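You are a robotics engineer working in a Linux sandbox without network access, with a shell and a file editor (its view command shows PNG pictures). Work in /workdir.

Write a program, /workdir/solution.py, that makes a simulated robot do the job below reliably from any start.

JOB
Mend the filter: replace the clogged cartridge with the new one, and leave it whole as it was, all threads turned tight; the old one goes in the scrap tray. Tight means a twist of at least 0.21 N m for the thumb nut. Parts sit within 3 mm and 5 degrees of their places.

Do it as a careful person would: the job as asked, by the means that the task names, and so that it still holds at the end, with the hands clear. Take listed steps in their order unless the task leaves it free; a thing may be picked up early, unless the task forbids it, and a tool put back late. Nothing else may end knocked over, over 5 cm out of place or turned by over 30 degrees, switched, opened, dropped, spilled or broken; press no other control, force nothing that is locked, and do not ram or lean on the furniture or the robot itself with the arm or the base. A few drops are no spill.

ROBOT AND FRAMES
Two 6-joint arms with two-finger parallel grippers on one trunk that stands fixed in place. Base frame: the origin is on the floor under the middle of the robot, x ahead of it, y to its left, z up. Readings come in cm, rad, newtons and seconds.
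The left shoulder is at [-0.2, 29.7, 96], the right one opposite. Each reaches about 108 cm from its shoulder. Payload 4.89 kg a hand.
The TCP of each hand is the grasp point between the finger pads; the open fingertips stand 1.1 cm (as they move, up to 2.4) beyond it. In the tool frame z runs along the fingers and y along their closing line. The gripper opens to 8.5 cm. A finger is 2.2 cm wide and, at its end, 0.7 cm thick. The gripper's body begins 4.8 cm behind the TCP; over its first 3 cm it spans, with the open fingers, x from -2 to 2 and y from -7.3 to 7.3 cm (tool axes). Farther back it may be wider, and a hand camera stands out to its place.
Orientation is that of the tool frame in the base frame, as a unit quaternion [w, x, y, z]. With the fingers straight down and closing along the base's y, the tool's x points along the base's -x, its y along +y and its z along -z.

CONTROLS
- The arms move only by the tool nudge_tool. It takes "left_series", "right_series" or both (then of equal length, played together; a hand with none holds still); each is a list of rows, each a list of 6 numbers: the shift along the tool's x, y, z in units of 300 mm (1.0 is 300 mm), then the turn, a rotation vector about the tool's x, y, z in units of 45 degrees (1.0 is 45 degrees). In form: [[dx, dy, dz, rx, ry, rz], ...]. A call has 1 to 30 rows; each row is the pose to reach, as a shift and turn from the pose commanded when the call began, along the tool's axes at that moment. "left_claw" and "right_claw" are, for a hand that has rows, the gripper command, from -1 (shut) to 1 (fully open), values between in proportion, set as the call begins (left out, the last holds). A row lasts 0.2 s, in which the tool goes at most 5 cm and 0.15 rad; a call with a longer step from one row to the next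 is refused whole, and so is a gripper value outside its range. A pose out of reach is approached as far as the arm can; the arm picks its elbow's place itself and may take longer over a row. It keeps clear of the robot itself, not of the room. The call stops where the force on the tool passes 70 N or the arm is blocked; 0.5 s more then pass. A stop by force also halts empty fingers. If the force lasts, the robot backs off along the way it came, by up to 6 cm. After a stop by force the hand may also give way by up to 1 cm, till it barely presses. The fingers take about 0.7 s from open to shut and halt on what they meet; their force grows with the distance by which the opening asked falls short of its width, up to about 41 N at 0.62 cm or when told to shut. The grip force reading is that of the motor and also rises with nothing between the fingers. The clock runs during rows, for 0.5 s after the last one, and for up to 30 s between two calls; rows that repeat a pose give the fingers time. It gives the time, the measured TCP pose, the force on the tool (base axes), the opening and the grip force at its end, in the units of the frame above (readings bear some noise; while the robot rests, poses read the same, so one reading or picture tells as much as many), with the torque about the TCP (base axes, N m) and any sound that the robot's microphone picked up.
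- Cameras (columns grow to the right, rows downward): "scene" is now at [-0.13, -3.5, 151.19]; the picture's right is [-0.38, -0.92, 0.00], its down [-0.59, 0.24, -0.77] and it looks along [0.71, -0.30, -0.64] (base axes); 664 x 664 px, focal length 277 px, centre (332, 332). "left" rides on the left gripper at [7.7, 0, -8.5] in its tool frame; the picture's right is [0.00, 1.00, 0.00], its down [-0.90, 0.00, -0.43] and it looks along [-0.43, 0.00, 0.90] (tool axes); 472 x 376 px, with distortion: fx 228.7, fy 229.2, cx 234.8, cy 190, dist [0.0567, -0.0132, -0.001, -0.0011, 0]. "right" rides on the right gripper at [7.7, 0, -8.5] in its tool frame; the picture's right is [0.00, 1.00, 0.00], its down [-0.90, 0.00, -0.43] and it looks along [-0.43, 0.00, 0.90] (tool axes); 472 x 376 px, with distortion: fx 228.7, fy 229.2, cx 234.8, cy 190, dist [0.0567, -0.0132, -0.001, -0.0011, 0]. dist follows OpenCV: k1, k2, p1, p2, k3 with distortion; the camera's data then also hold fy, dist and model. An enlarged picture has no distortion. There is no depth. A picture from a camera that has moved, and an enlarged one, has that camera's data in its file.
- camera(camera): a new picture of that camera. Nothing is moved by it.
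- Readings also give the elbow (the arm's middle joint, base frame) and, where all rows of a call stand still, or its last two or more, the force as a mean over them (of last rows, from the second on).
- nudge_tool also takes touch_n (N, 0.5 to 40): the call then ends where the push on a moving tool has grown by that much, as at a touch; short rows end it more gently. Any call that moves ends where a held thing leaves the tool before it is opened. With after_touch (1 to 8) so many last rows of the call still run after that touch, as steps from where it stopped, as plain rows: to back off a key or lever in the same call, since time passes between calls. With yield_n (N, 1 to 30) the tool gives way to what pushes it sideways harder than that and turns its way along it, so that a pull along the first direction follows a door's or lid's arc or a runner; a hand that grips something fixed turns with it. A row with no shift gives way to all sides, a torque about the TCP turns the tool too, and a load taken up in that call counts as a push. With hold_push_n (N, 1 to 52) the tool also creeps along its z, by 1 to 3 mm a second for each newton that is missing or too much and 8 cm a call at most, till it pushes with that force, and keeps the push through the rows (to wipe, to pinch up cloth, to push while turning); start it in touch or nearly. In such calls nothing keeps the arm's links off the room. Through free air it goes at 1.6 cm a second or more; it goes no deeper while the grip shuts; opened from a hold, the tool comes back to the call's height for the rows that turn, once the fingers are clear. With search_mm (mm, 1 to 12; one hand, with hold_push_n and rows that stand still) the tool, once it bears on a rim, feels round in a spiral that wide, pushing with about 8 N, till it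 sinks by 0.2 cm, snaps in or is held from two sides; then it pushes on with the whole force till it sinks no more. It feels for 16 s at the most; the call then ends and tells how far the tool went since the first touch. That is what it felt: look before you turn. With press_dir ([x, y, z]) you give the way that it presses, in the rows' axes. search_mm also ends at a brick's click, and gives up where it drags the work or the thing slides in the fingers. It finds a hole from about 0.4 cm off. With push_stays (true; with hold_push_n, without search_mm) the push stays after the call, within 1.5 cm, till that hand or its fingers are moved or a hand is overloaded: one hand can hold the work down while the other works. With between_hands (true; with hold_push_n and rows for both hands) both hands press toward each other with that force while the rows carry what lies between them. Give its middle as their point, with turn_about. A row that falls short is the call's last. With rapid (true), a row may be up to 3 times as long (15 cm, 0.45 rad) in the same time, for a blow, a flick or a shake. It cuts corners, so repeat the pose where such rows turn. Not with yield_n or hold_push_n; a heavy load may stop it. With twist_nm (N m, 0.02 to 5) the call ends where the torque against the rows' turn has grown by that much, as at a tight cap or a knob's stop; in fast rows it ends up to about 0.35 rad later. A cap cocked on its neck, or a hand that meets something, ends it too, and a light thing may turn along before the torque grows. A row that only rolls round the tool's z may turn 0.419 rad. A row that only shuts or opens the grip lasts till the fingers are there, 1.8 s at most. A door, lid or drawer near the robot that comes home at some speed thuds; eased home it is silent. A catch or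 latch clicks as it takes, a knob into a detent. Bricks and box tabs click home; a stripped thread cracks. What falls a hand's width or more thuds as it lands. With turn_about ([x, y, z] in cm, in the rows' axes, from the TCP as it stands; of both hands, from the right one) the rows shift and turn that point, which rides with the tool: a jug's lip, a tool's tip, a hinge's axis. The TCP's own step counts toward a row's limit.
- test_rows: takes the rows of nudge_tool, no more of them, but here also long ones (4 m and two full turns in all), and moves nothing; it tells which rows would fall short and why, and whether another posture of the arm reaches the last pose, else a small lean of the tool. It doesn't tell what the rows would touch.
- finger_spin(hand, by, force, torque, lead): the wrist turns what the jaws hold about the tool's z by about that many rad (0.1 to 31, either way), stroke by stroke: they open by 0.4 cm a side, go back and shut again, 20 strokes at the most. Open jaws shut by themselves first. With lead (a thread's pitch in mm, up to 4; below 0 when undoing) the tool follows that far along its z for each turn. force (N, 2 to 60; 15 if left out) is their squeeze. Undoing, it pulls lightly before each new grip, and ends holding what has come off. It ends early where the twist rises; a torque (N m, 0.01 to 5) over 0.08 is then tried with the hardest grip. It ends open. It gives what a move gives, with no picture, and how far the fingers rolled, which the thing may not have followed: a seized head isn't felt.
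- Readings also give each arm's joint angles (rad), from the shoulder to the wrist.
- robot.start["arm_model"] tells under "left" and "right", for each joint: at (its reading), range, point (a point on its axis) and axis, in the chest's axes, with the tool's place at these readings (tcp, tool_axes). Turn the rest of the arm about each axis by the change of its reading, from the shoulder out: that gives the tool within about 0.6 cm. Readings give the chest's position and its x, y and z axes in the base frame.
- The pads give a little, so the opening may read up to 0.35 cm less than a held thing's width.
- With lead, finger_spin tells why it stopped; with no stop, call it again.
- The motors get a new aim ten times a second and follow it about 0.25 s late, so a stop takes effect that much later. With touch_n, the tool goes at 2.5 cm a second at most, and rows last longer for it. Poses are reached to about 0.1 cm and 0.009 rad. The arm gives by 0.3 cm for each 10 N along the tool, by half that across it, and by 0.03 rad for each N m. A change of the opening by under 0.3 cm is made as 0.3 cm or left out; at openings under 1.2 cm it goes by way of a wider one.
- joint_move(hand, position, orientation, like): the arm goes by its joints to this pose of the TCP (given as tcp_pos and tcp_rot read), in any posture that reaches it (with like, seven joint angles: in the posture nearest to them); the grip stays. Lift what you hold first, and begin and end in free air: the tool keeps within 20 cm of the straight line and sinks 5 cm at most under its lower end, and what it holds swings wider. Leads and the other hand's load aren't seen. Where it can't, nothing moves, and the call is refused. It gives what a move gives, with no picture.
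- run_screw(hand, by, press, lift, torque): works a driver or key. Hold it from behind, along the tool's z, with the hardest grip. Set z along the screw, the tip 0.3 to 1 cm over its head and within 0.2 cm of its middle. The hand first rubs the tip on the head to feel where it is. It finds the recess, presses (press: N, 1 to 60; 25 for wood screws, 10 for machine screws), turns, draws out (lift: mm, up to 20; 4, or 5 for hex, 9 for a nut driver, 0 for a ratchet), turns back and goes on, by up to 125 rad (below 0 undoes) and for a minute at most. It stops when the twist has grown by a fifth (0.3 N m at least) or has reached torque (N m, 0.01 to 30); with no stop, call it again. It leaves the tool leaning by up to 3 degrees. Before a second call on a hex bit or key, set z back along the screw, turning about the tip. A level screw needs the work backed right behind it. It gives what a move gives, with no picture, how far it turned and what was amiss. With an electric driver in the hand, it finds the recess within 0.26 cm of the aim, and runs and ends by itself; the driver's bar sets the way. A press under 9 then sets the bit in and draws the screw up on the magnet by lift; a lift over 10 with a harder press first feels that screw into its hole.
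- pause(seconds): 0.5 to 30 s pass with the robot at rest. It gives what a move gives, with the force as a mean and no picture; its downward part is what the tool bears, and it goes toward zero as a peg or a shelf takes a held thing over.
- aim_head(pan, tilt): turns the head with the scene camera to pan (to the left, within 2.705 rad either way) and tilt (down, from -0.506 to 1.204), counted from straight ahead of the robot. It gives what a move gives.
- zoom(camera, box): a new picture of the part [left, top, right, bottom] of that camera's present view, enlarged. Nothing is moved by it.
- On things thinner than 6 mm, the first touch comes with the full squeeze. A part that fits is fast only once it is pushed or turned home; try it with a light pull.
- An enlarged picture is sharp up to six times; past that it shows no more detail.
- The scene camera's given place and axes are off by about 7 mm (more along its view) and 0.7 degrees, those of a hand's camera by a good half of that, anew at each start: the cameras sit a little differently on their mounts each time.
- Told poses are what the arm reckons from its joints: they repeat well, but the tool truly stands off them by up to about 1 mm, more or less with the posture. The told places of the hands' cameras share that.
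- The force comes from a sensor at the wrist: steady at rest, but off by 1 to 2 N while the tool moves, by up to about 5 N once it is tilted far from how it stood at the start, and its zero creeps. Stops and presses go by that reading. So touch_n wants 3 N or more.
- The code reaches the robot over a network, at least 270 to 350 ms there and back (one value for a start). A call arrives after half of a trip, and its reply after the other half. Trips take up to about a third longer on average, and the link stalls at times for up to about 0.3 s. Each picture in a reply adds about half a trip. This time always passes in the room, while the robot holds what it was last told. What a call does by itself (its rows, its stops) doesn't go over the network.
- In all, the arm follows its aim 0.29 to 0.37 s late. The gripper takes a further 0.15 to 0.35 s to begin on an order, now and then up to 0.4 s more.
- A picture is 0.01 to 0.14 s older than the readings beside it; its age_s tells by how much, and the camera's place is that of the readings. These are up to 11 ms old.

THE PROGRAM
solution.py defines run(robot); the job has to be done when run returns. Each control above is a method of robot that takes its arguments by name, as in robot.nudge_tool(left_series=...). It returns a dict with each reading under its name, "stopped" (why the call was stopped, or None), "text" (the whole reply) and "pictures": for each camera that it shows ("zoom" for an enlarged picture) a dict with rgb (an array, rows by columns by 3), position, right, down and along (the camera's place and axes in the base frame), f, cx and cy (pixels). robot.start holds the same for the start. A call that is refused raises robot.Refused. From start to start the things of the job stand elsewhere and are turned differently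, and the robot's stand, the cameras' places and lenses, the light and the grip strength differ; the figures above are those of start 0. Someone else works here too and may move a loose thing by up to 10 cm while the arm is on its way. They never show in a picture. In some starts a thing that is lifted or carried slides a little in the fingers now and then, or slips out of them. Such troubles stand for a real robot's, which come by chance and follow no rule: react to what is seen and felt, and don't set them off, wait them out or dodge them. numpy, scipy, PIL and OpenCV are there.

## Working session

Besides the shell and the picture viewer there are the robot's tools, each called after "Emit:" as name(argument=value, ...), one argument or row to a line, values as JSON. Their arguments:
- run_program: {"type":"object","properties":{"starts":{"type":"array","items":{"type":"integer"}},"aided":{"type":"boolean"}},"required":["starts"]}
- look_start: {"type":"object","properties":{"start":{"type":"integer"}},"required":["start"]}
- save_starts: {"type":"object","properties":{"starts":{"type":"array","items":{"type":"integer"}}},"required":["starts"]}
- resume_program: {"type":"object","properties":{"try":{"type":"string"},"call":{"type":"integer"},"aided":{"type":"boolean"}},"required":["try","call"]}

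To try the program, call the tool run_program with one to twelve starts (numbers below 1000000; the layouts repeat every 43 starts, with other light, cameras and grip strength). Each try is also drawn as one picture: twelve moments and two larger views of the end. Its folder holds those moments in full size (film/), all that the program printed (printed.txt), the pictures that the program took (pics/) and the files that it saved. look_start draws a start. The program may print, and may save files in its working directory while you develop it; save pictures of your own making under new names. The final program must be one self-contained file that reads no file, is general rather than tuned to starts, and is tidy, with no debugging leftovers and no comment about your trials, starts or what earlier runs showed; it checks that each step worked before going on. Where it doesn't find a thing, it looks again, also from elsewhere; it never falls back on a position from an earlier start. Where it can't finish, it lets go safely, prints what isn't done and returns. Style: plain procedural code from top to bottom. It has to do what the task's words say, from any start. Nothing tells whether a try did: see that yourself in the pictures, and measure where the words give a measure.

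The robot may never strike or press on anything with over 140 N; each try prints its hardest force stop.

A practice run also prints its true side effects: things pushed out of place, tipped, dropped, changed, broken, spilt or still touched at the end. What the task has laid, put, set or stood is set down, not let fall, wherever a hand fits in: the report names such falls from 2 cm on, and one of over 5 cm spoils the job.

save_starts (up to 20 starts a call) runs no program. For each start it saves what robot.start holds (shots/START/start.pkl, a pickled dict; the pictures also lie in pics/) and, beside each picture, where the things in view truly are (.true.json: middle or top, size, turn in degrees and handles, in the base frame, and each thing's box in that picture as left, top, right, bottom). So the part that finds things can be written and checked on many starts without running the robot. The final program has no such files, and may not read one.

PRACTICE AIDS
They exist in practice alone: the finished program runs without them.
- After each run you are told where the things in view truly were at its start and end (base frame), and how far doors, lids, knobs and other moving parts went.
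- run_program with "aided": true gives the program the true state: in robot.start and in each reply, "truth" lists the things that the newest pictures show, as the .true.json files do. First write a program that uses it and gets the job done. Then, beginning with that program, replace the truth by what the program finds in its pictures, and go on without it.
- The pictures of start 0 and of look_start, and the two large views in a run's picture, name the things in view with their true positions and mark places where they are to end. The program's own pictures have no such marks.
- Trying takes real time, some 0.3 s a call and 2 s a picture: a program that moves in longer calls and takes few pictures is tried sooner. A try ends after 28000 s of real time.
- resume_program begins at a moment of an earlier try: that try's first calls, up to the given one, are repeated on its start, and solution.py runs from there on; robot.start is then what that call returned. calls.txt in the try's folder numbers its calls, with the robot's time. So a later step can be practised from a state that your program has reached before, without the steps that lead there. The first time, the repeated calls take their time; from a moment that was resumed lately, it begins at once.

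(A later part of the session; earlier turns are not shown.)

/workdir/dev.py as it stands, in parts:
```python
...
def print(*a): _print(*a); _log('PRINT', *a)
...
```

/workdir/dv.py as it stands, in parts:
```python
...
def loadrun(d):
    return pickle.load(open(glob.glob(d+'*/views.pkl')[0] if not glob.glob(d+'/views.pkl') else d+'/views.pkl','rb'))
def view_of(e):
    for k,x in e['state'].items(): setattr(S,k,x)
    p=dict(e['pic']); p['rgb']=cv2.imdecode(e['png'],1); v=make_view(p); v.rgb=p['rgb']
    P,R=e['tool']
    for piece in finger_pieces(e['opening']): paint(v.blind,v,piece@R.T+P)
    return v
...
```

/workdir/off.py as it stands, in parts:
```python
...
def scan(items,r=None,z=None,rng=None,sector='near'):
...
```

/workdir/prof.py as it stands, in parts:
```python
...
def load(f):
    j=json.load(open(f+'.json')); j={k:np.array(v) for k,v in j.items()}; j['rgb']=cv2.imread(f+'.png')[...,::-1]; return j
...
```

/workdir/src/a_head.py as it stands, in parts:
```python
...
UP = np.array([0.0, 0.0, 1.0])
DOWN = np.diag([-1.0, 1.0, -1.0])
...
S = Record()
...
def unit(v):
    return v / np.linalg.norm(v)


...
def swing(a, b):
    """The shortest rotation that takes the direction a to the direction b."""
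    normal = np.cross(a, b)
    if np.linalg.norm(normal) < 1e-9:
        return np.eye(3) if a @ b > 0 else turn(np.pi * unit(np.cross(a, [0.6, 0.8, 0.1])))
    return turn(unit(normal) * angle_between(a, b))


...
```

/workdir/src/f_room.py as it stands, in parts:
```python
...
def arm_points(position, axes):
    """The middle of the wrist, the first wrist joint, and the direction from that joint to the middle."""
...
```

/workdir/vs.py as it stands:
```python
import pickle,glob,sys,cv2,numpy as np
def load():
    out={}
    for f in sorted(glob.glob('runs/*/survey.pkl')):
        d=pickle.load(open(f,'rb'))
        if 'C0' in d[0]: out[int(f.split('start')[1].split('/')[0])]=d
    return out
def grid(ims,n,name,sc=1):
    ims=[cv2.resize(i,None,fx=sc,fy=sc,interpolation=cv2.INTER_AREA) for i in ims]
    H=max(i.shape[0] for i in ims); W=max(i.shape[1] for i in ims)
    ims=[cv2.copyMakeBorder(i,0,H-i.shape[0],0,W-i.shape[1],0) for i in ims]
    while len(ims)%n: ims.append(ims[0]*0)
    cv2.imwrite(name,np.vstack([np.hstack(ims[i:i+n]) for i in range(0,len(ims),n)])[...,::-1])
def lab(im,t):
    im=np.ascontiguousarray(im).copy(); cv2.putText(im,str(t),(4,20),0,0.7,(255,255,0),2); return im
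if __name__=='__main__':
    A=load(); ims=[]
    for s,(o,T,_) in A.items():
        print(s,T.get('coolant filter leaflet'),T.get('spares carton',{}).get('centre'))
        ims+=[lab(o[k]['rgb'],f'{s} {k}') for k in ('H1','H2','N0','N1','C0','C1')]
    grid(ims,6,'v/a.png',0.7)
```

View /workdir/v/a.png

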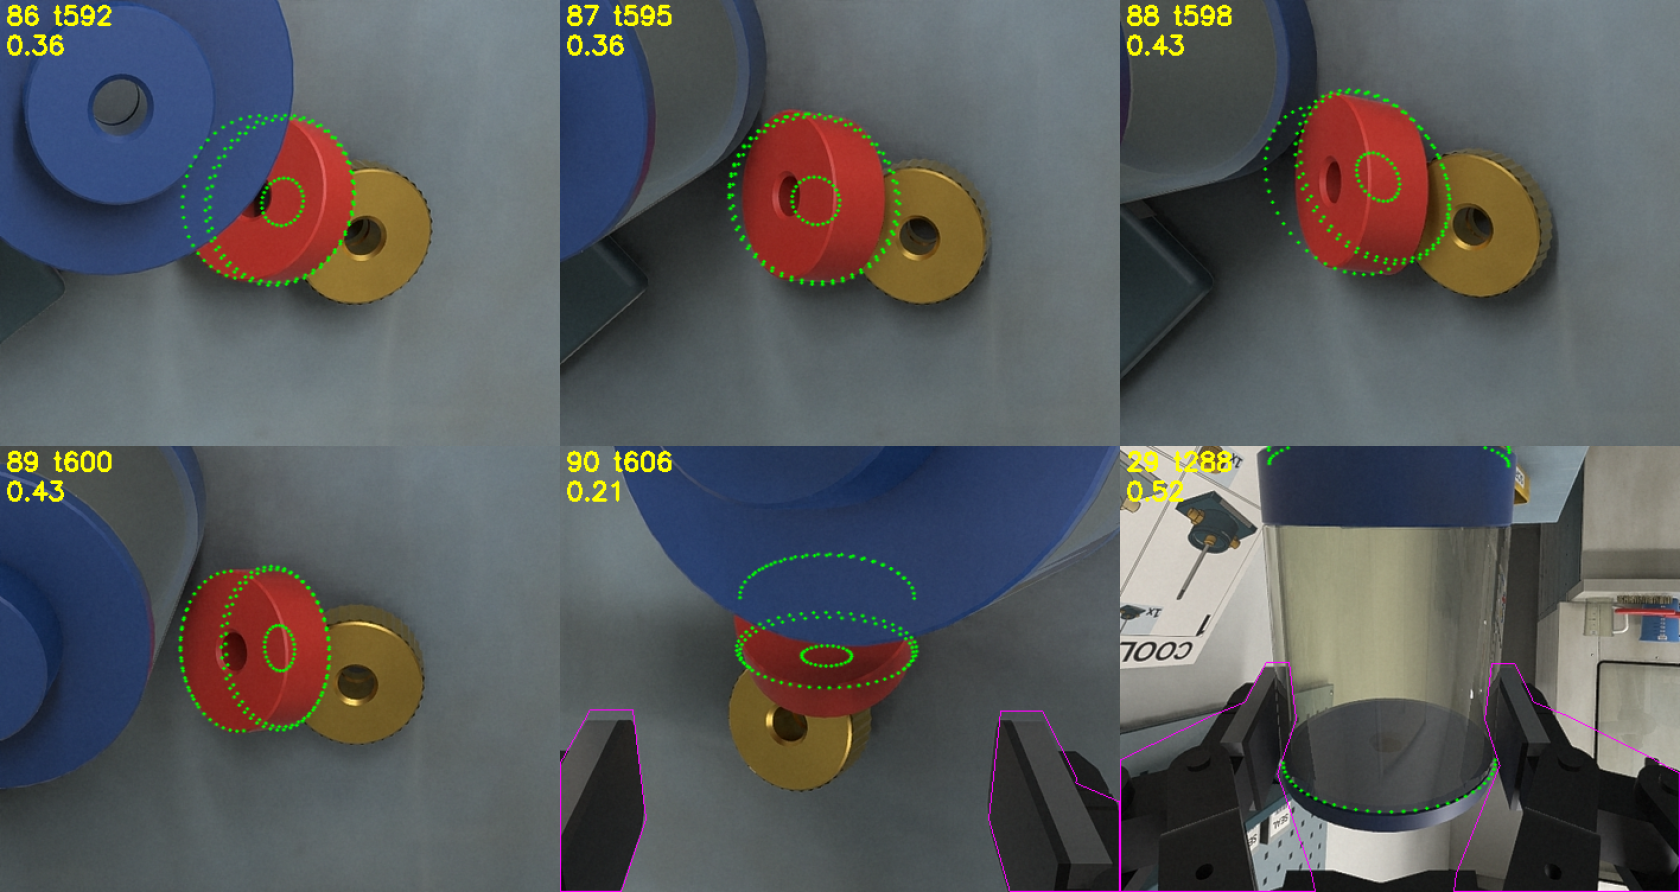

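```bash
cd /workdir && ls runs/024_start12 runs/024_start12/film; cat runs/024_start12/printed.txt | cut -c1-200; grep -n "filter view" runs/024_start12/log.txt | cut -c1-160; sed -n 59,82p runs/024_start8/log.txt | cut -c1-200; cat off.py
```

```text
runs/024_start12:
calls.txt
film
film.png
log.txt
pics
printed.txt
solution.py
views.pkl

runs/024_start12/film:
00_0s.png
01_45s.png
02_83s.png
03_120s.png
04_169s.png
05_242s.png
06_304s.png
07_424s.png
08_588s.png
09_728s.png
10_856s.png
11_990s.png
Trouble: the bowl slipped out of the fingers; trying again.
Trouble: the bowl slipped out of the fingers; trying again.
Trouble: the arm was stopped (stopped in row 3 (right hand): the arm was blocked; the commanded pose is now the measured one); trying again.
Trouble: the new cartridge slipped out of the fingers; trying again.
Trouble: the seal ring slipped out of the fingers; trying again.
The thumb nut is tight at 0.30 N m.
The filter is mended.
16:  74.3   filter view14 True [ 82.56 -12.51  74.01] d [-0.03 -0.01] share 0.74 true [82.6, -12.4, 81.7] tilt 0
35: 201.7     filter view17 True [ 82.57 -12.46  74.01] d [0.01 0.05] share 0.73 true [82.6, -12.4, 81.7] tilt 0
137: 388.5     filter view43 True [ 82.59 -12.48  74.01] d [ 0.02 -0.02] share 0.74 true [82.6, -12.4, 81.7] tilt 0
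156: 433.4    filter view47 True [ 82.5  -12.52  74.01] d [-0.09 -0.04] share 0.75 true [82.6, -12.4, 81.7] tilt 0
260: 637.7    filter view77 True [ 82.57 -12.53  74.01] d [ 0.08 -0.01] share 0.76 true [82.6, -12.4, 81.7] tilt 0
268: 659.9   filter view80 True [ 82.57 -12.52  74.01] d [-0.    0.01] share 0.66 true [82.6, -12.4, 81.7] tilt 0
303: 716.4    filter view89 True [ 82.57 -12.59  74.01] d [ 0.   -0.07] share 0.71 true [82.6, -12.4, 81.7] tilt 0
311: 736.6   filter view92 True [ 82.58 -12.51  74.01] d [0.01 0.08] share 0.70 true [82.6, -12.4, 81.7] tilt 0
322: 757.0    filter view94 True [ 82.6  -12.55  74.01] d [ 0.02 -0.04] share 0.71 true [82.6, -12.4, 81.7] tilt 0
332: 783.7   filter view97 True [ 82.58 -12.52  74.01] d [-0.02  0.03] share 0.69 true [82.6, -12.4, 81.7] tilt 0
344: 801.4     filter view99 True [ 82.59 -12.55  74.01] d [ 0.01 -0.03] share 0.71 true [82.6, -12.4, 81.7] tilt 0
351: 817.5    filter view102 True [ 82.56 -12.51  74.01] d [-0.04  0.03] share 0.69 true [82.6, -12.4, 81.7] tilt 0
353: 819.8   filter view103 True [ 82.56 -12.53  74.01] d [ 0.01 -0.02] share 0.69 true [82.6, -12.4, 81.7] tilt 0
 247.7  PRINT Trouble: the bowl slipped out of the fingers; trying again.
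 247.7  > back_off
 249.7  > stand_ready bowl
 249.7   > locate thumb nut
 251.6    > search thumb nut (view22)
 251.6     > look_closely thumb nut [ 78.53 -12.67  74.96]
 256.6      part views [23, 24] thumb nut [ 78.45 -12.67  74.92] [-0.03 -0.02  1.  ] [0.7  0.54 0.49 0.43 0.43] 
 256.6     = look_closely ([ 78.42 -12.69  75.82],[-0.03 -0.02  1.  ]) 0.8s
 256.6    = search ([ 78.42 -12.69  75.82],[-0.03 -0.02  1.  ]) 0.9s
 256.6   > locate bowl
 259.8    > search bowl (view25)
 259.8     > look_closely bowl [ 81.69 -27.51  76.56]
 264.8      part views [26, 27] bowl [ 78.04 -26.83  84.39] [-0.04 -0.3  -0.95] [0.77 0.77 0.7  0.7  0.7 ] 
 264.8     = look_closely ([ 77.84 -28.32  79.57],[-0.04 -0.3  -0.95]) 0.8s
 264.8    = search ([ 77.84 -28.32  79.57],[-0.04 -0.3  -0.95]) 0.8s
 264.8   > transfer bowl [30]
 264.8    = plan_transfer bowl {grip={name=bowl top=[8.37 0.   2.43] axis=[0.98 0.   0.17] width=6.40} spin=1.83 opening=8.50 cost=0.99} 1.2s
 264.8    > take {grip={name=bowl top=[8.37 0.   2.43] axis=[0.98 0.   0.17] width=6.40} spin=1.83 opening=8.50 cost=0.99}
 277.1     send 22 {'touch_n': 6} [ 77.68 -27.2   88.41] F [-1.43 -1.38 -0.22] Tz -0.19 w 8.52 
 278.8     send 4 {'touch_n': 6} [ 77.87 -26.64  88.19] F [-1.33 -1.43 -0.56] Tz -0.19 w 8.52 
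 282.4     > lift {name=bowl top=[8.37 0.   2.43] axis=[0.98 0.   0.17] width=6.40} 11.74
 288.4      send 22 {'touch_n': 12} [ 77.85 -26.58  99.87] F [-1.19 -1.5  -1.75] Tz -0.19 w 6.32 
 288.4    > set_down [30]
 288.4     hold view29 bowl [ 8.37 -0.01  3.47] d [ 0.   -0.01  1.04] tilt [55.01  0.05] d6.2 share 0.14 w 6.32 [ 78.09 -26.41  95.8 ] 
# offline helpers
import glob,pickle,cv2,numpy as np,json,types,sys
M=types.ModuleType('M')
exec(''.join(open(f).read() for f in sorted(glob.glob('/workdir/src/*.py'))),M.__dict__)
globals().update({k:v for k,v in M.__dict__.items() if not k.startswith('__')})
from vs import load, lab
from vs import grid as mont
np.set_printoptions(precision=2,suppress=True,linewidth=200)
S.mount=np.zeros(6); S.bench=74.0
def und(p):
    if 'dist' not in p: return p
    K=np.array([[p['f'],0,p['cx']],[0,p['fy'],p['cy']],[0,0,1]]); K2=K.copy(); K2[1,1]=p['f']
    q=dict(p); q['rgb']=cv2.undistort(p['rgb'],K,np.array(p['dist']),None,K2); del q['dist']; return q
def mk(p):
    d='dist' in p
    p=und(p); v=make_view(p); v.rgb=p['rgb']
    if d: v.blind[cv2.dilate((p['rgb'].max(2)==0).astype(np.uint8),np.ones((9,9)))>0]=1
    return v
def file_view(f):
    p=json.load(open(f+'.json')); p['rgb']=cv2.imread(f+'.png')[...,::-1].copy(); return mk(p)
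def draw(v,shape,top,axis,sc=2,im=None,col=(0,255,0)):
    if im is None: im=cv2.resize(v.rgb,None,fx=sc,fy=sc,interpolation=cv2.INTER_CUBIC)
    for u in project(v,visible_rims(v,shape,top,axis)[0]):
        cv2.circle(im,tuple(int(round(((x+.5)*sc-.5)*16)) for x in u),14,col,-1,cv2.LINE_AA,4)
    return im
def rimres(v,shape,top,axis,acc):
    # radial residual of each rim, near and far side
    for r,z in shape.rims:
        sh=Record(solids=shape.solids,rims=[(r,z)])
        p,t=visible_rims(v,sh,top,axis)
        if len(p)<3: continue
        u,n=image_normals(v,p,t); sc=v.f/np.median((p-v.eye)@v.axes[2])
        o,st=nearest_edges(v,u,n,max(0.05*sc,1.5))
        rad=np.cross(t,axis)
        dr=np.sum((project(v,p+.01*rad)-u)*n,1)/.01; dz=np.sum((project(v,p+.01*axis)-u)*n,1)/.01
        side=np.sum(rad*unit(v.eye-top-axis*((v.eye-top)@axis)),1)
        for i in range(len(p)): acc.setdefault((r,round(z,2)),[]).append((o[i]/dr[i],st[i],side[i],dz[i]/dr[i]))
def report(acc):
    for k,a in acc.items():
        a=np.array(a); s='%-14s n%5d '%(k,len(a))
        for nm,m in (('near',a[:,2]>.5),('side',abs(a[:,2])<=.5),('far',a[:,2]<-.5)):
            g=m&(a[:,1]>.3)
            s+='| %s '%nm+('%3d%% %+.3f(%.3f) dz%+.1f'%(100*g.sum()/m.sum(),np.median(a[g,0]),np.median(abs(a[g,0]-np.median(a[g,0]))),np.median(a[g,3])) if g.sum()>2 else ' '*24)
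        print(s)
def scan(items,r=None,z=None,rng=None,sector='near'):
    # mean edge strength along a path in the profile plane
    out=[]
    for v,top,axis in items:
        e=unit(v.eye-top-axis*((v.eye-top)@axis)); s=np.cross(axis,e)
        angs={'near':np.linspace(-.6,.6,25),'side':np.r_[np.linspace(1.3,1.9,12),-np.linspace(1.3,1.9,12)],'far':np.linspace(2.5,3.8,25)}[sector]
        d=np.cos(angs)[:,None]*e+np.sin(angs)[:,None]*s
        R=rng if r is None else np.full(len(rng),r); Z=rng if z is None else np.full(len(rng),z)
        P=top+d[:,None]*R[:,None]+Z[:,None]*axis
        t=sample(v.tones,project(v,P))
        out.append(np.linalg.norm(np.diff(t,axis=1),axis=2).mean(0))
    g=np.mean(out,0); mid=(rng[1:]+rng[:-1])/2
    print(sector,'r',r,'z',z,[(round(float(mid[i]),2),round(float(g[i])*100,1)) for i in range(1,len(g)-1) if g[i]>g[i-1] and g[i]>=g[i+1] and g[i]>1.3*np.median(g)])
def reset():
    S.mount=np.zeros(6); S.bench=74.0; S.foot=S.front=S.leaflet=S.tray=S.board=None; S.stack=['old cartridge','seal ring','bowl','thumb nut']
reset()
def fingers(v,P,R=DOWN,w=8.5):
    for sg in (1,-1):
        pts=np.array([[x,sg*y,z] for x in (-1.3,1.3) for y,z in ((w/2-.1,1.2),(w/2+.9,1.2),(w/2-.1,-3),(w/2+1.8,-1.5))]+[[x,sg*y,z] for x in (-2,2) for y,z in ((w/2+3,-3),(7.3,-6),(1,-6))])
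        paint(v.blind,v,pts@R.T+P)
    return v
```

View /workdir/runs/024_start12/film.png

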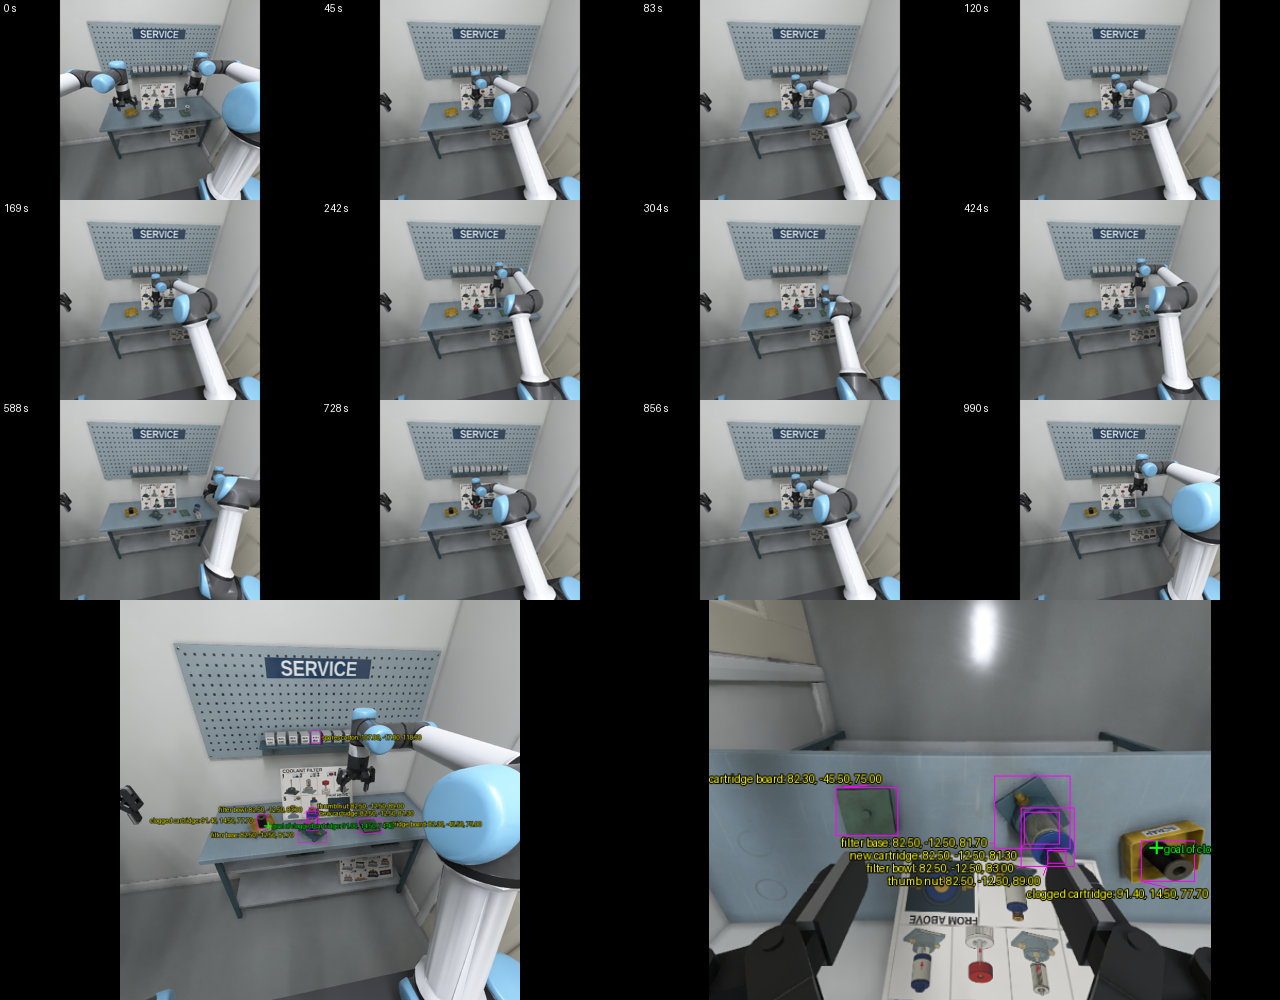

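```bash
cd /workdir && python dv.py runs/024_start8 v/a.png 26 27 28; tail -32 runs/024_start12/log.txt | cut -c1-170
```

```text
 794.0     send 4 {'touch_n': 6} [ 83.13 -27.6   76.7 ] F [0.57 0.36 0.74] Tz 0.01 w 5.4 ['stops so far: 1']
 796.1     > lift {name=thumb nut top=[0.  0.  0.9] axis=[ 0.  0. -1.] width=3.20} 2.50
 798.6      send 8 {'touch_n': 12} [ 83.14 -27.59  79.19] F [-0.05  0.34 -1.13] Tz -0.02 w 3.2 ['stops so far: 1']
 798.6    > lower_onto_rod
 798.6     carry [ 82.58 -21.52  93.81] [ 0.  0. -1.]
 801.4     filter view99 True [ 82.59 -12.55  74.01] d [ 0.01 -0.03] share 0.71 true [82.6, -12.4, 81.7] tilt 0
 801.4     hold view100 thumb nut [-0.06 -0.01  0.98] d [-0.06 -0.01  0.08] tilt [-0.23 -0.12] d0.3 share 0.88 w 3.20 [ 82.66 -21.57  91.94] true [82.5, -21.5, 92.1] tilt
 801.4     carry [ 82.53 -12.54  93.59] [ 0. -0. -1.]
 804.9     hold view101 thumb nut [ 0.   -0.02  1.  ] d [ 0.07 -0.01  0.02] tilt [-0.5 -0.2] d0.3 share 0.89 w 3.20 [ 82.51 -12.55  91.68] true [82.4, -12.5, 91.8] tilt 1
 807.1     send 4 {'touch_n': 5} [ 82.59 -12.56  93.02] F [ 0.44  0.17 -0.33] Tz 0.0 w 3.2 ['stops so far: 1']
 809.0     send 5 {'touch_n': 5} [ 82.53 -12.45  92.39] F [ 0.31  0.55 -0.31] Tz 0.01 w 3.2 ['stops so far: 1']
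 811.7     send 14 {'touch_n': 4} [ 82.65 -12.47  91.52] F [2.9 0.7 0.6] Tz 0.01 w 3.2 ['stops so far: 1', 'stopped in row 9 the force on the tool changed by as much as']
 817.5    filter view102 True [ 82.56 -12.51  74.01] d [-0.04  0.03] share 0.69 true [82.6, -12.4, 81.7] tilt 0
 817.5    = seat_error thumb nut 0.77 0.1s
 819.8   filter view103 True [ 82.56 -12.53  74.01] d [ 0.01 -0.02] share 0.69 true [82.6, -12.4, 81.7] tilt 0
 826.2   send 10 {'touch_n': 6} [ 82.53 -12.53  92.34] F [0.18 0.34 0.62] Tz 0.01 w 5.04 ['stops so far: 1']
 828.0   send 4 {'touch_n': 6} [ 82.52 -12.56  91.54] F [-0.05  0.52  0.77] Tz 0.01 w 5.04 ['stops so far: 1']
 835.1   send 16 {'twist_nm': 0.12} [ 82.55 -12.51  91.46] F [-0.17  0.85  0.4 ] Tz -0.02 w 3.11 ['stops so far: 1']
 847.6   send 16 {'twist_nm': 0.12} [ 82.57 -12.48  91.32] F [-0.14  0.83  0.52] Tz -0.01 w 3.17 ['stops so far: 1']
 859.7   send 16 {'twist_nm': 0.12} [ 82.55 -12.49  91.22] F [1.36 4.43 0.41] Tz 0.03 w 3.2 ['stops so far: 1']
 873.6   send 16 {'twist_nm': 0.12} [ 82.57 -12.48  91.1 ] F [1.   3.32 0.75] Tz 0.0 w 3.17 ['stops so far: 1']
 885.8   send 16 {'twist_nm': 0.12} [ 82.59 -12.46  90.98] F [1.48 3.35 0.87] Tz -0.01 w 3.17 ['stops so far: 1']
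 898.6   send 16 {'twist_nm': 0.12} [ 82.56 -12.5   90.86] F [1.07 3.55 0.7 ] Tz 0.01 w 3.2 ['stops so far: 1']
 909.9   send 16 {'twist_nm': 0.12} [ 82.6  -12.62  90.83] F [ 0.8 -1.8  1.2] Tz -0.07 w 3.08 ['stops so far: 1', 'stopped in row 13 the torque grew by the amount asked; 
 909.9   > final_twist
 975.9   = final_twist 0.30 0.1s
 984.9   = seat_error thumb nut 0.03 0.1s
 984.9   PRINT The thumb nut is tight at 0.30 N m.
 984.9  PRINT The filter is mended.
 984.9  > withdraw
 984.9   > back_off
 989.9  state {'bench': '74.01', 'front': '70.78', 'leaflet': '[ 93.56 -17.99  -0.04]', 'tray': '[91.51 14.45  1.84]', 'board': '[ 82.47 -45.74   1.59]', 'base_yaw': '0.8
```

View /workdir/v/a.png

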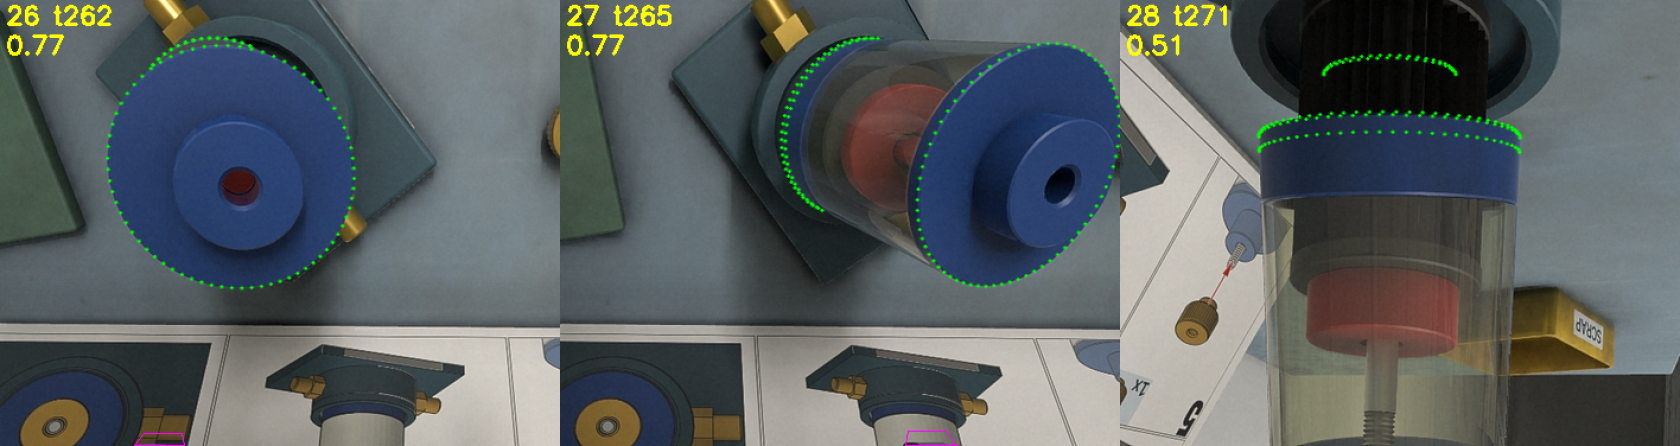

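```bash
cd /workdir && tail -50 runs/024_start12/calls.txt | cut -c1-220 | head -20; ls shots | head -3; ls shots/12 shots/12/pics; python - <<'E'
import json
d=json.load(open('/workdir/shots/12/pics/000_scene.true.json'))
for t in (d if isinstance(d,list) else d['things']): print({k:v for k,v in t.items() if k!='box'})
E
cat mont.py tile.py | head -30
```

```text
433 906.6 s nudge_tool
434 909.9 s nudge_tool
435 911.9 s nudge_tool
436 914.6 s nudge_tool
437 916.2 s nudge_tool
438 917.7 s nudge_tool
439 919.7 s nudge_tool
440 921.2 s nudge_tool
441 922.7 s nudge_tool
442 924.3 s nudge_tool
443 925.8 s nudge_tool
444 927.3 s nudge_tool
445 928.9 s nudge_tool
446 930.4 s nudge_tool
447 932.0 s nudge_tool
448 933.5 s nudge_tool
449 935.0 s nudge_tool
450 936.6 s nudge_tool
451 938.1 s nudge_tool
452 939.7 s nudge_tool
0
1
10
shots/12:
pics
start.pkl

shots/12/pics:
000_left.json
000_left.png
000_left.true.json
000_right.json
000_right.png
000_right.true.json
000_scene.json
000_scene.png
000_scene.true.json
{'name': 'filter base', 'centre': [82.6, -12.4, 81.7], 'size': [13.0, 10.0, 15.3], 'yaw': -132.0, 'tilt': 0, 'foot_top_z': [74.0, 89.3]}
{'name': 'new cartridge', 'centre': [84.9, -48.6, 78.5], 'size': [4.8, 4.8, 6.6], 'yaw': -70.0, 'tilt': 0, 'foot_top_z': [75.2, 81.8]}
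{'name': 'filter bowl', 'centre': [82.6, -12.4, 83.0], 'size': [6.4, 6.4, 10.1], 'yaw': -132.0, 'tilt': 0, 'foot_top_z': [78.0, 88.1]}
{'name': 'thumb nut', 'centre': [82.6, -12.4, 89.0], 'size': [3.2, 3.2, 1.8], 'yaw': -132.0, 'tilt': 0, 'foot_top_z': [88.1, 89.9]}
{'name': 'clogged cartridge', 'centre': [82.6, -12.4, 81.3], 'size': [4.8, 4.8, 6.6], 'yaw': -132.0, 'tilt': 0, 'foot_top_z': [78.0, 84.6]}
{'name': 'scrap tray', 'top': [91.0, 14.5, 74.4], 'size': [12.0, 10.0], 'yaw': -73.0}
{'name': 'cartridge board', 'centre': [82.3, -45.5, 75.0], 'size': [10.0, 10.0, 2.0], 'yaw': -88.0, 'tilt': 0, 'foot_top_z': [74.0, 76.0]}
import pickle,json,os,sys,numpy as np,cv2
def proj(p,X):
    d=np.array(X)-p['position']; z=d@p['along']
    return int(p['cx']+p['f']*(d@p['right'])/z), int(p['cy']+p['f']*(d@p['down'])/z)
ims=[]
for s in map(int,sys.argv[2:]):
    d=pickle.load(open(f'shots/{s}/start.pkl','rb'))
    p=d['pictures']['scene']
    u,v=proj(p,[82,-25,80])
    im=p['rgb'][max(v-80,0):v+70,max(u-150,0):u+150]
    im=cv2.resize(im,(600,300),interpolation=cv2.INTER_CUBIC)
    cv2.putText(im,str(s),(5,20),0,0.7,(255,255,0),2)
    ims.append(im)
while len(ims)%3: ims.append(ims[0]*0)
M=np.vstack([np.hstack(ims[i:i+3]) for i in range(0,len(ims),3)])
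cv2.imwrite(sys.argv[1],M[...,::-1])
import sys,cv2,numpy as np,os
out=sys.argv[1]; n=int(sys.argv[2]); sc=float(sys.argv[3])
ims=[]
for f in sys.argv[4:]:
    im=cv2.imread(f); im=cv2.resize(im,None,fx=sc,fy=sc,interpolation=cv2.INTER_CUBIC if sc>=1 else cv2.INTER_AREA)
    cv2.putText(im,f.replace('runs/','').replace('/pics/',' ').replace('.png',''),(4,14),0,0.45,(0,255,255),1); ims.append(im)
H=max(i.shape[0] for i in ims); W=max(i.shape[1] for i in ims)
ims=[cv2.copyMakeBorder(i,0,H-i.shape[0],0,W-i.shape[1],0) for i in ims]
while len(ims)%n: ims.append(ims[0]*0)
cv2.imwrite(out,np.vstack([np.hstack(ims[i:i+n]) for i in range(0,len(ims),n)]))
```

```bash
cd /workdir && cat > t7.py <<'E'
import pickle,json,sys,numpy as np,cv2
ims=[]
for s in map(int,sys.argv[2:]):
    d=pickle.load(open(f'shots/{s}/start.pkl','rb')); p=d['pictures']['scene']
    T=json.load(open(f'shots/{s}/pics/000_scene.true.json')); T=T if isinstance(T,list) else T['things']
    f=[t for t in T if t['name']=='filter base'][0]['centre']
    xs=np.arange(135,45,-.5); ys=f[1]+np.arange(90,-120,-.5)
    X=np.dstack([*np.meshgrid(xs,ys,indexing='ij'),np.full((len(xs),len(ys)),74.)])-p['position']
    z=X@p['along']; u=p['cx']+p['f']*(X@p['right'])/z; v=p['cy']+p['f']*(X@p['down'])/z
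    im=cv2.remap(p['rgb'],u.astype('f4'),v.astype('f4'),cv2.INTER_LINEAR)
    for y in range(-100,81,20): k=int((90-y)*2); im[-12:,k]=(255,255,0); cv2.putText(im,str(y),(k-10,165),0,.3,(255,255,0),1)
    cv2.putText(im,'%d y%.0f'%(s,f[1]),(5,15),0,.5,(255,255,0),1); ims.append(im)
while len(ims)%4: ims.append(ims[0]*0)
cv2.imwrite(sys.argv[1],np.vstack([np.hstack(ims[i:i+4]) for i in range(0,len(ims),4)])[...,::-1])
E
python t7.py v/a.png $(seq 0 23)
```

```text
(no output)
```

View /workdir/v/a.png

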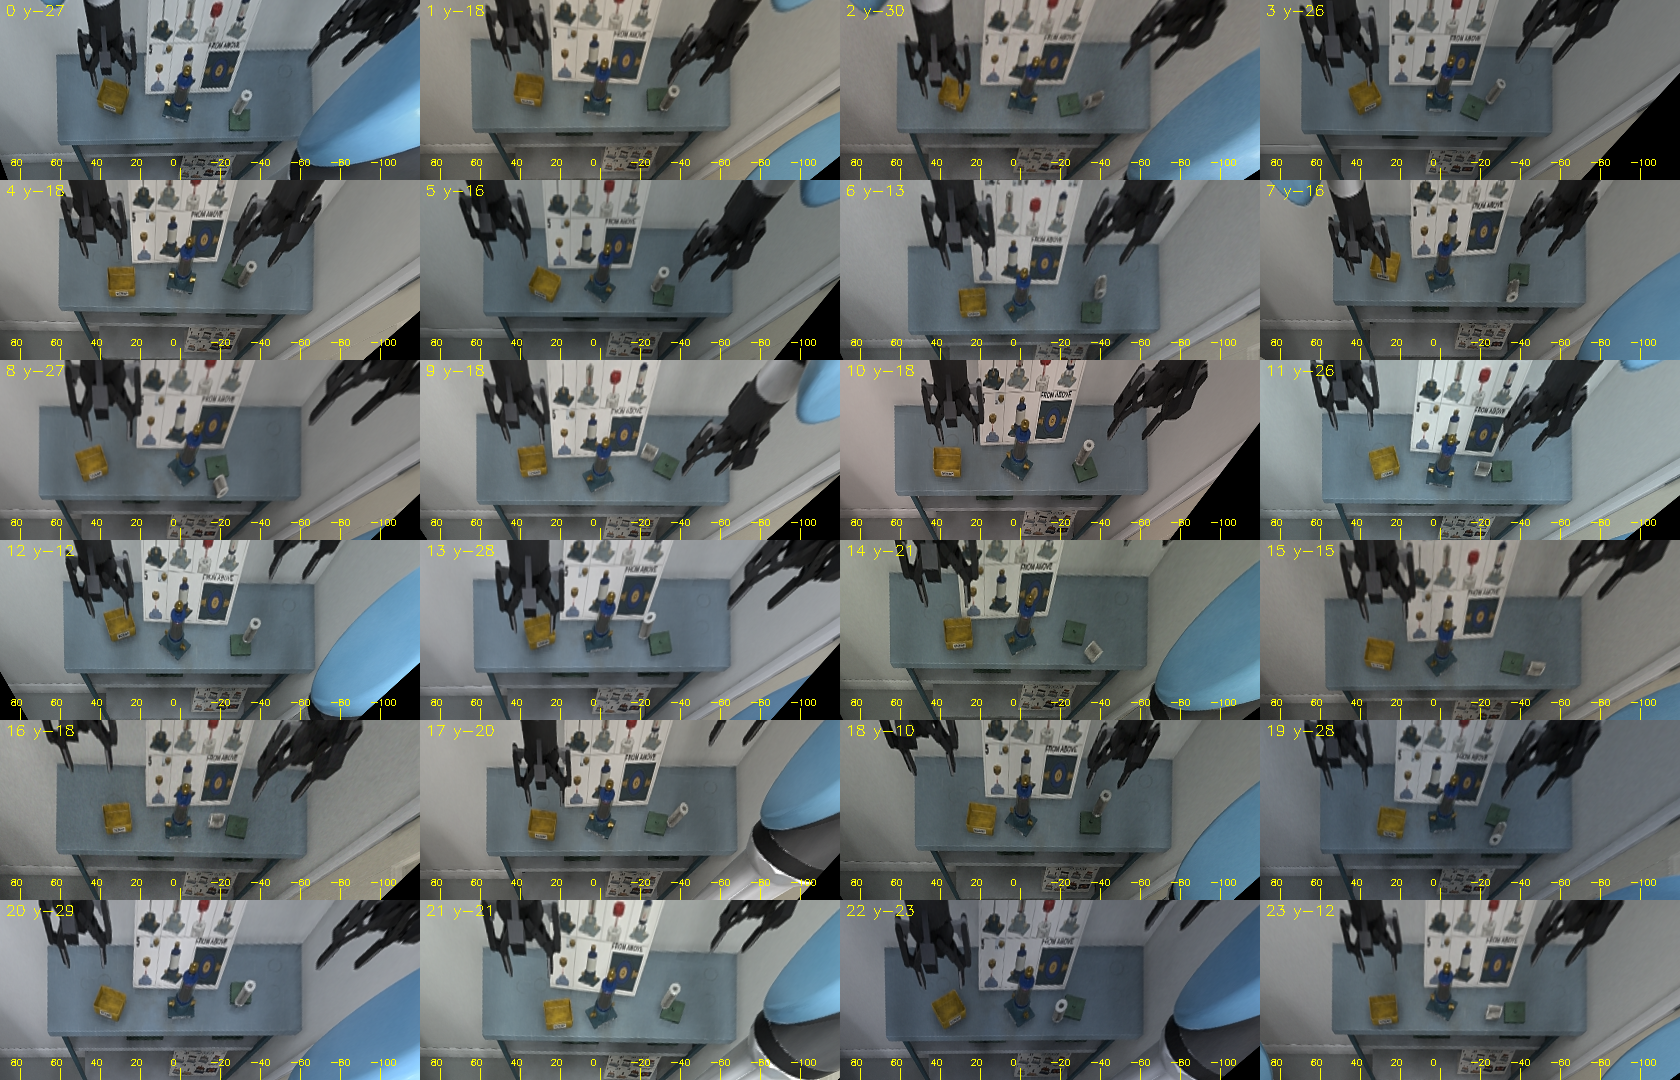

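```bash
cd /workdir && cat > t8.py <<'E'
from dv import *
V=loadrun('runs/024_start12'); e=V[34]; v=view_of(e)
print(S.shoulder,S.leaflet,S.front)
z=unit(np.array([.11,.49,-.87])); R=swing(-UP,z)@DOWN
print(arm_points(np.array([87.55,-61.09,81.93]),R))
d=pickle.load(open('shots/12/start.pkl','rb')); print(d['right_elbow'],d['right_tcp_pos'],d['right_joint angles']); 
for k,x in d['arm_model']['right'].items(): print(k,x)
print(arm_points(np.array(d['right_tcp_pos']),DOWN))
# wall corner from the scene picture
for s in (0,4,10,12,14,18,20,3):
    d=pickle.load(open(f'shots/{s}/start.pkl','rb')); p=d['pictures']['scene']
    cv2.imwrite(f'v/s{s}.png',p['rgb'][60:460,264:,::-1])
E
python t8.py; python tile.py v/a.png 4 1 v/s0.png v/s4.png v/s10.png v/s12.png v/s14.png v/s18.png v/s20.png v/s3.png;  grep -h "hold view.* bowl\|part views.* bowl" runs/024_start{12,7}/log.txt | cut -c1-200
```

```text
[  5.99 -42.01  96.01] [ 93.56 -17.99  -0.04] 70.78075467442964
(array([ 84.9 , -72.89, 102.89]), array([ 69.62, -79.45, 104.63]), array([ 0.85, -0.5 , -0.17]))
[12.89, -42.5, 137.89] [63.51, -38.57, 111.42] [-0.175, 0.162, 0.0, 1.466, 1.63, 1.573, -0.175]
at [-0.17436, 0.16266, 0.0, 1.46695, 1.63049, 1.57289, -0.17436]
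range [[-2.96706, 2.96706], [-1.65806, 1.95477], [0.0, 0.0], [0.03491, 2.86234], [-1.15192, 4.76475], [-2.96706, 2.96706], [-3.05433, 3.05433]]
point [[6.0, -42.0, 0.0], [8.4, -28.41, 0.0], [8.4, -28.41, 0.0], [12.9, -42.51, 41.94], [51.44, -49.3, 39.64], [53.64, -36.79, 39.64], [63.5, -38.55, 29.65]]
axis [[0.0, 0.0, 1.0], [0.1736, 0.9848, 0.0], [0.0, 0.0, 0.0], [0.1736, 0.9848, 0.0], [-0.1736, -0.9848, 0.0], [-0.9848, 0.1736, -0.0009], [0.0005, -0.0022, -1.0]]
slides [False, False, False, False, False, False, False]
tcp [63.5, -38.58, 15.44]
tool_axes [[-1.0, 0.0, -0.0005], [0.0, 1.0, -0.0022], [0.0005, -0.0022, -1.0]]
(array([ 63.51, -38.57, 135.62]), array([ 51.33, -50.02, 135.62]), array([ 0.98, -0.17,  0.  ]))
 215.6     hold view18 bowl [ 0.07 -0.01  1.15] d [ 0.07 -0.01  0.05] tilt [-0.01  0.3 ] d0.3 share 0.75 w 3.20 [ 82.57 -12.43  95.79] true [82.5, -12.4, 95.8] tilt 0
 247.7      part views [23, 24] bowl [ 94.88 -45.83  77.15] [-0.29  0.96  0.  ] [0.66 0.66 0.66 0.66 0.66] true [94.9, -45.8, 77.2] tilt 90
 262.4     hold view26 bowl [5.81 0.01 1.12] d [0.01 0.01 0.17] tilt [57.3   0.01] d0.1 share 0.66 w 6.28 [ 94.89 -45.83  79.52] true [94.9, -45.7, 79.6] tilt 90
 283.5      part views [28, 29] bowl [106.44 -47.5   77.04] [0.38 0.93 0.02] [0.68 0.68 0.68 0.68 0.68] true [106.4, -47.4, 77.2] tilt 90
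 306.8     hold view34 bowl [-8.53 -0.01  0.92] d [-0.03 -0.01 -0.03] tilt [-57.29  -0.39] d0.4 share 0.82 w 6.32 [106.4  -47.41  79.55] true [106.3, -47.5, 79.7] tilt 90
 320.1     hold view35 bowl [-8.59 -0.01  1.12] d [-0.07 -0.    0.21] tilt [-57.29  -0.63] d0.8 share 0.84 w 6.32 [ 84.2  -59.86  80.96] true [84.4, -59.9, 81.2] tilt 91
 322.4     hold view36 bowl [-8.68  0.    1.33] d [-0.09  0.02  0.2 ] tilt [-57.28  -0.43] d0.6 share 0.78 w 6.32 [ 87.19 -60.93  79.54] true [87.5, -61.0, 80.0] tilt 91
 347.3      part views [38, 39] bowl [ 87.75 -60.14  77.01] [-0.97  0.24  0.02] [0.69 0.69 0.69 0.69 0.69] true [87.8, -60.1, 77.1] tilt 90
 361.2     hold view41 bowl [-0.11 -0.01  1.52] d [-0.03 -0.01 -0.04] tilt [43.66 -0.08] d0.4 share 0.75 w 3.11 [ 87.69 -60.17  79.58] true [87.8, -60.1, 79.7] tilt 90
 369.8     hold view42 bowl [-0.16  0.05  1.48] d [-0.05  0.06 -0.04] tilt [43.93 -0.21] d0.4 share 0.70 w 3.11 [ 83.34 -59.93  81.55] true [83.3, -59.9, 81.5] tilt 1
 528.1      part views [59, 60] bowl [ 83.33 -60.05  79.04] [-0.01  0.01  1.  ] [0.7  0.67 0.65 0.59 0.54] true [83.3, -59.9, 79.0] tilt 0
 757.0    hold view95 bowl [ 0.04 -0.02  1.12] d [ 0.04 -0.02  0.02] tilt [-0.24  0.04] d0.2 share 0.74 w 3.11 [ 82.44 -21.52  96.18] true [82.4, -21.5, 96.2] tilt 0
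 760.5    hold view96 bowl [ 0.05 -0.03  1.12] d [ 0.02 -0.01  0.  ] tilt [-0.21  0.06] d0.0 share 0.75 w 3.11 [ 82.56 -12.53  95.79] true [82.5, -12.5, 95.8] tilt 0
 250.4     hold view26 bowl [-0.07  0.04  1.11] d [-0.07  0.04  0.01] tilt [0.33 0.03] d0.3 share 0.78 w 3.20 [ 86.5  -15.63  95.84] true [86.5, -15.7, 95.8] tilt 0
 280.2      part views [31, 32] bowl None None [0.52 0.41 0.41 0.41 0.4 ] true [94.0, -14.2, 79.2] tilt 149
 284.7      part views [33, 34] bowl [ 94.04 -16.22  79.11] [ 0.47 -0.36 -0.8 ] [0.67 0.42 0.39 0.38 0.38] true [94.0, -14.2, 79.2] tilt 149
 320.8      part views [40, 41] bowl [ 93.49 -13.74  78.97] [ 0.38  0.21 -0.9 ] [0.52 0.51 0.5  0.5  0.4 ] true [94.0, -14.2, 79.2] tilt 149
 345.2      part views [44, 45] bowl None None [0.53 0.52 0.52 0.52 0.42] true [94.0, -14.2, 79.2] tilt 149
 350.4      part views [46, 47] bowl [ 94.67 -15.24  79.32] [ 0.62 -0.14 -0.78] [0.64 0.48 0.45 0.43 0.41] true [94.0, -14.2, 79.2] tilt 149
 378.2      part views [50, 51] bowl [ 93.54 -13.67  78.97] [ 0.38  0.23 -0.89] [0.52 0.52 0.52 0.51 0.42] true [94.0, -14.2, 79.2] tilt 149
 403.1      part views [54, 55] bowl [ 93.58 -13.68  78.98] [ 0.39  0.22 -0.89] [0.52 0.51 0.51 0.5  0.41] true [94.0, -14.2, 79.2] tilt 149
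 427.9      part views [58, 59] bowl [ 93.62 -13.66  78.96] [ 0.4   0.23 -0.89] [0.52 0.52 0.51 0.51 0.41] true [94.0, -14.2, 79.2] tilt 149
 452.1      part views [62, 63] bowl [ 93.62 -13.68  78.97] [ 0.4   0.23 -0.89] [0.51 0.51 0.47 0.41 0.41] true [94.0, -14.2, 79.2] tilt 149
 476.2      part views [66, 67] bowl None None [0.54 0.53 0.53 0.41 0.41] true [94.0, -14.2, 79.2] tilt 149
 481.2      part views [68, 69] bowl [ 93.93 -13.24  78.88] [ 0.43  0.3  -0.85] [0.48 0.47 0.44 0.43 0.35] true [94.0, -14.2, 79.2] tilt 149
 505.4      part views [72, 73] bowl [ 93.57 -13.7   78.97] [ 0.39  0.22 -0.9 ] [0.52 0.52 0.52 0.51 0.41] true [94.0, -14.2, 79.2] tilt 149
```

View /workdir/v/a.png

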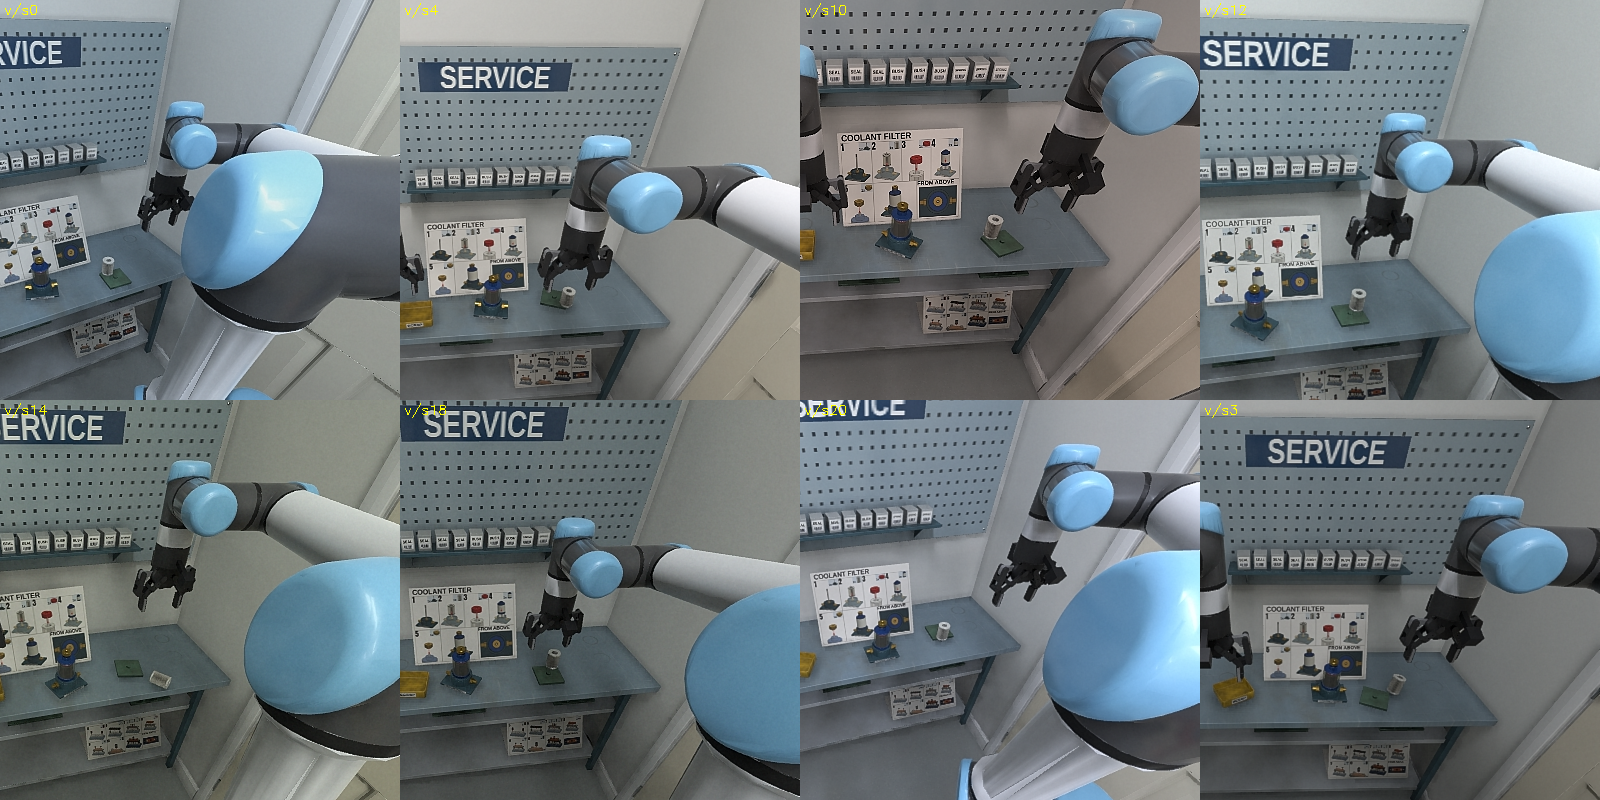

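```bash
cd /workdir; python dv.py runs/024_start12 v/a.png 23 28 38 26 34 41; cat > t8.py <<'E'
from dv import *
V=loadrun('runs/024_start12'); items=[]
for n in (23,24,28,29,38,39,26,34,35,41,59,60):
    e=V[n]; v=view_of(e); sh,t,a,s=max(e['fits'],key=lambda f:f[3]); items.append((v,t,a))
scan(items,r=3.2,rng=np.arange(-11,0,.03))
scan(items[:8],r=3.2,rng=np.arange(-11,0,.03),sector='far')
scan(items[:8],r=3.0,rng=np.arange(-11,0,.03),sector='far')
E
python t8.py
```

```text
near r 3.2 z None [(-10.27, 3.0), (-10.09, 11.6), (-9.97, 3.3), (-9.82, 2.7), (-9.7, 2.8), (-9.58, 2.4), (-9.49, 2.4), (-9.4, 2.4), (-9.34, 2.5), (-9.22, 4.1), (-8.5, 7.1), (-8.23, 2.6), (-4.42, 4.0), (-4.24, 5.1), (-4.15, 4.1), (-4.03, 3.2), (-3.94, 2.9), (-3.79, 2.7), (-3.67, 2.2), (-3.61, 2.1), (-3.52, 1.8), (-3.46, 2.1), (-3.28, 2.4), (-3.19, 1.4), (-3.1, 1.4), (-1.93, 8.7), (-1.39, 4.1), (-1.06, 1.6), (-0.82, 1.5), (-0.67, 1.8), (-0.52, 1.9), (-0.43, 1.7), (-0.1, 1.3)]
far r 3.2 z None [(-10.24, 2.8), (-10.12, 4.4), (-10.03, 2.0), (-9.07, 1.5), (-8.53, 2.9), (-8.38, 4.3), (-4.06, 2.1), (-3.46, 2.2), (-3.25, 2.8), (-3.19, 2.7), (-2.83, 1.5), (-1.99, 1.9), (-1.15, 2.4), (-1.0, 2.0), (-0.82, 2.0), (-0.49, 4.1)]
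far r 3.0 z None [(-10.24, 6.0), (-9.04, 1.6), (-8.53, 6.4), (-8.26, 2.0), (-5.95, 1.7), (-4.03, 2.2), (-3.85, 1.8), (-3.37, 2.7), (-3.22, 2.5), (-2.77, 1.5), (-2.05, 2.1), (-1.18, 2.6), (-1.06, 2.1), (-0.79, 2.2), (-0.49, 4.1), (-0.34, 3.8)]
```

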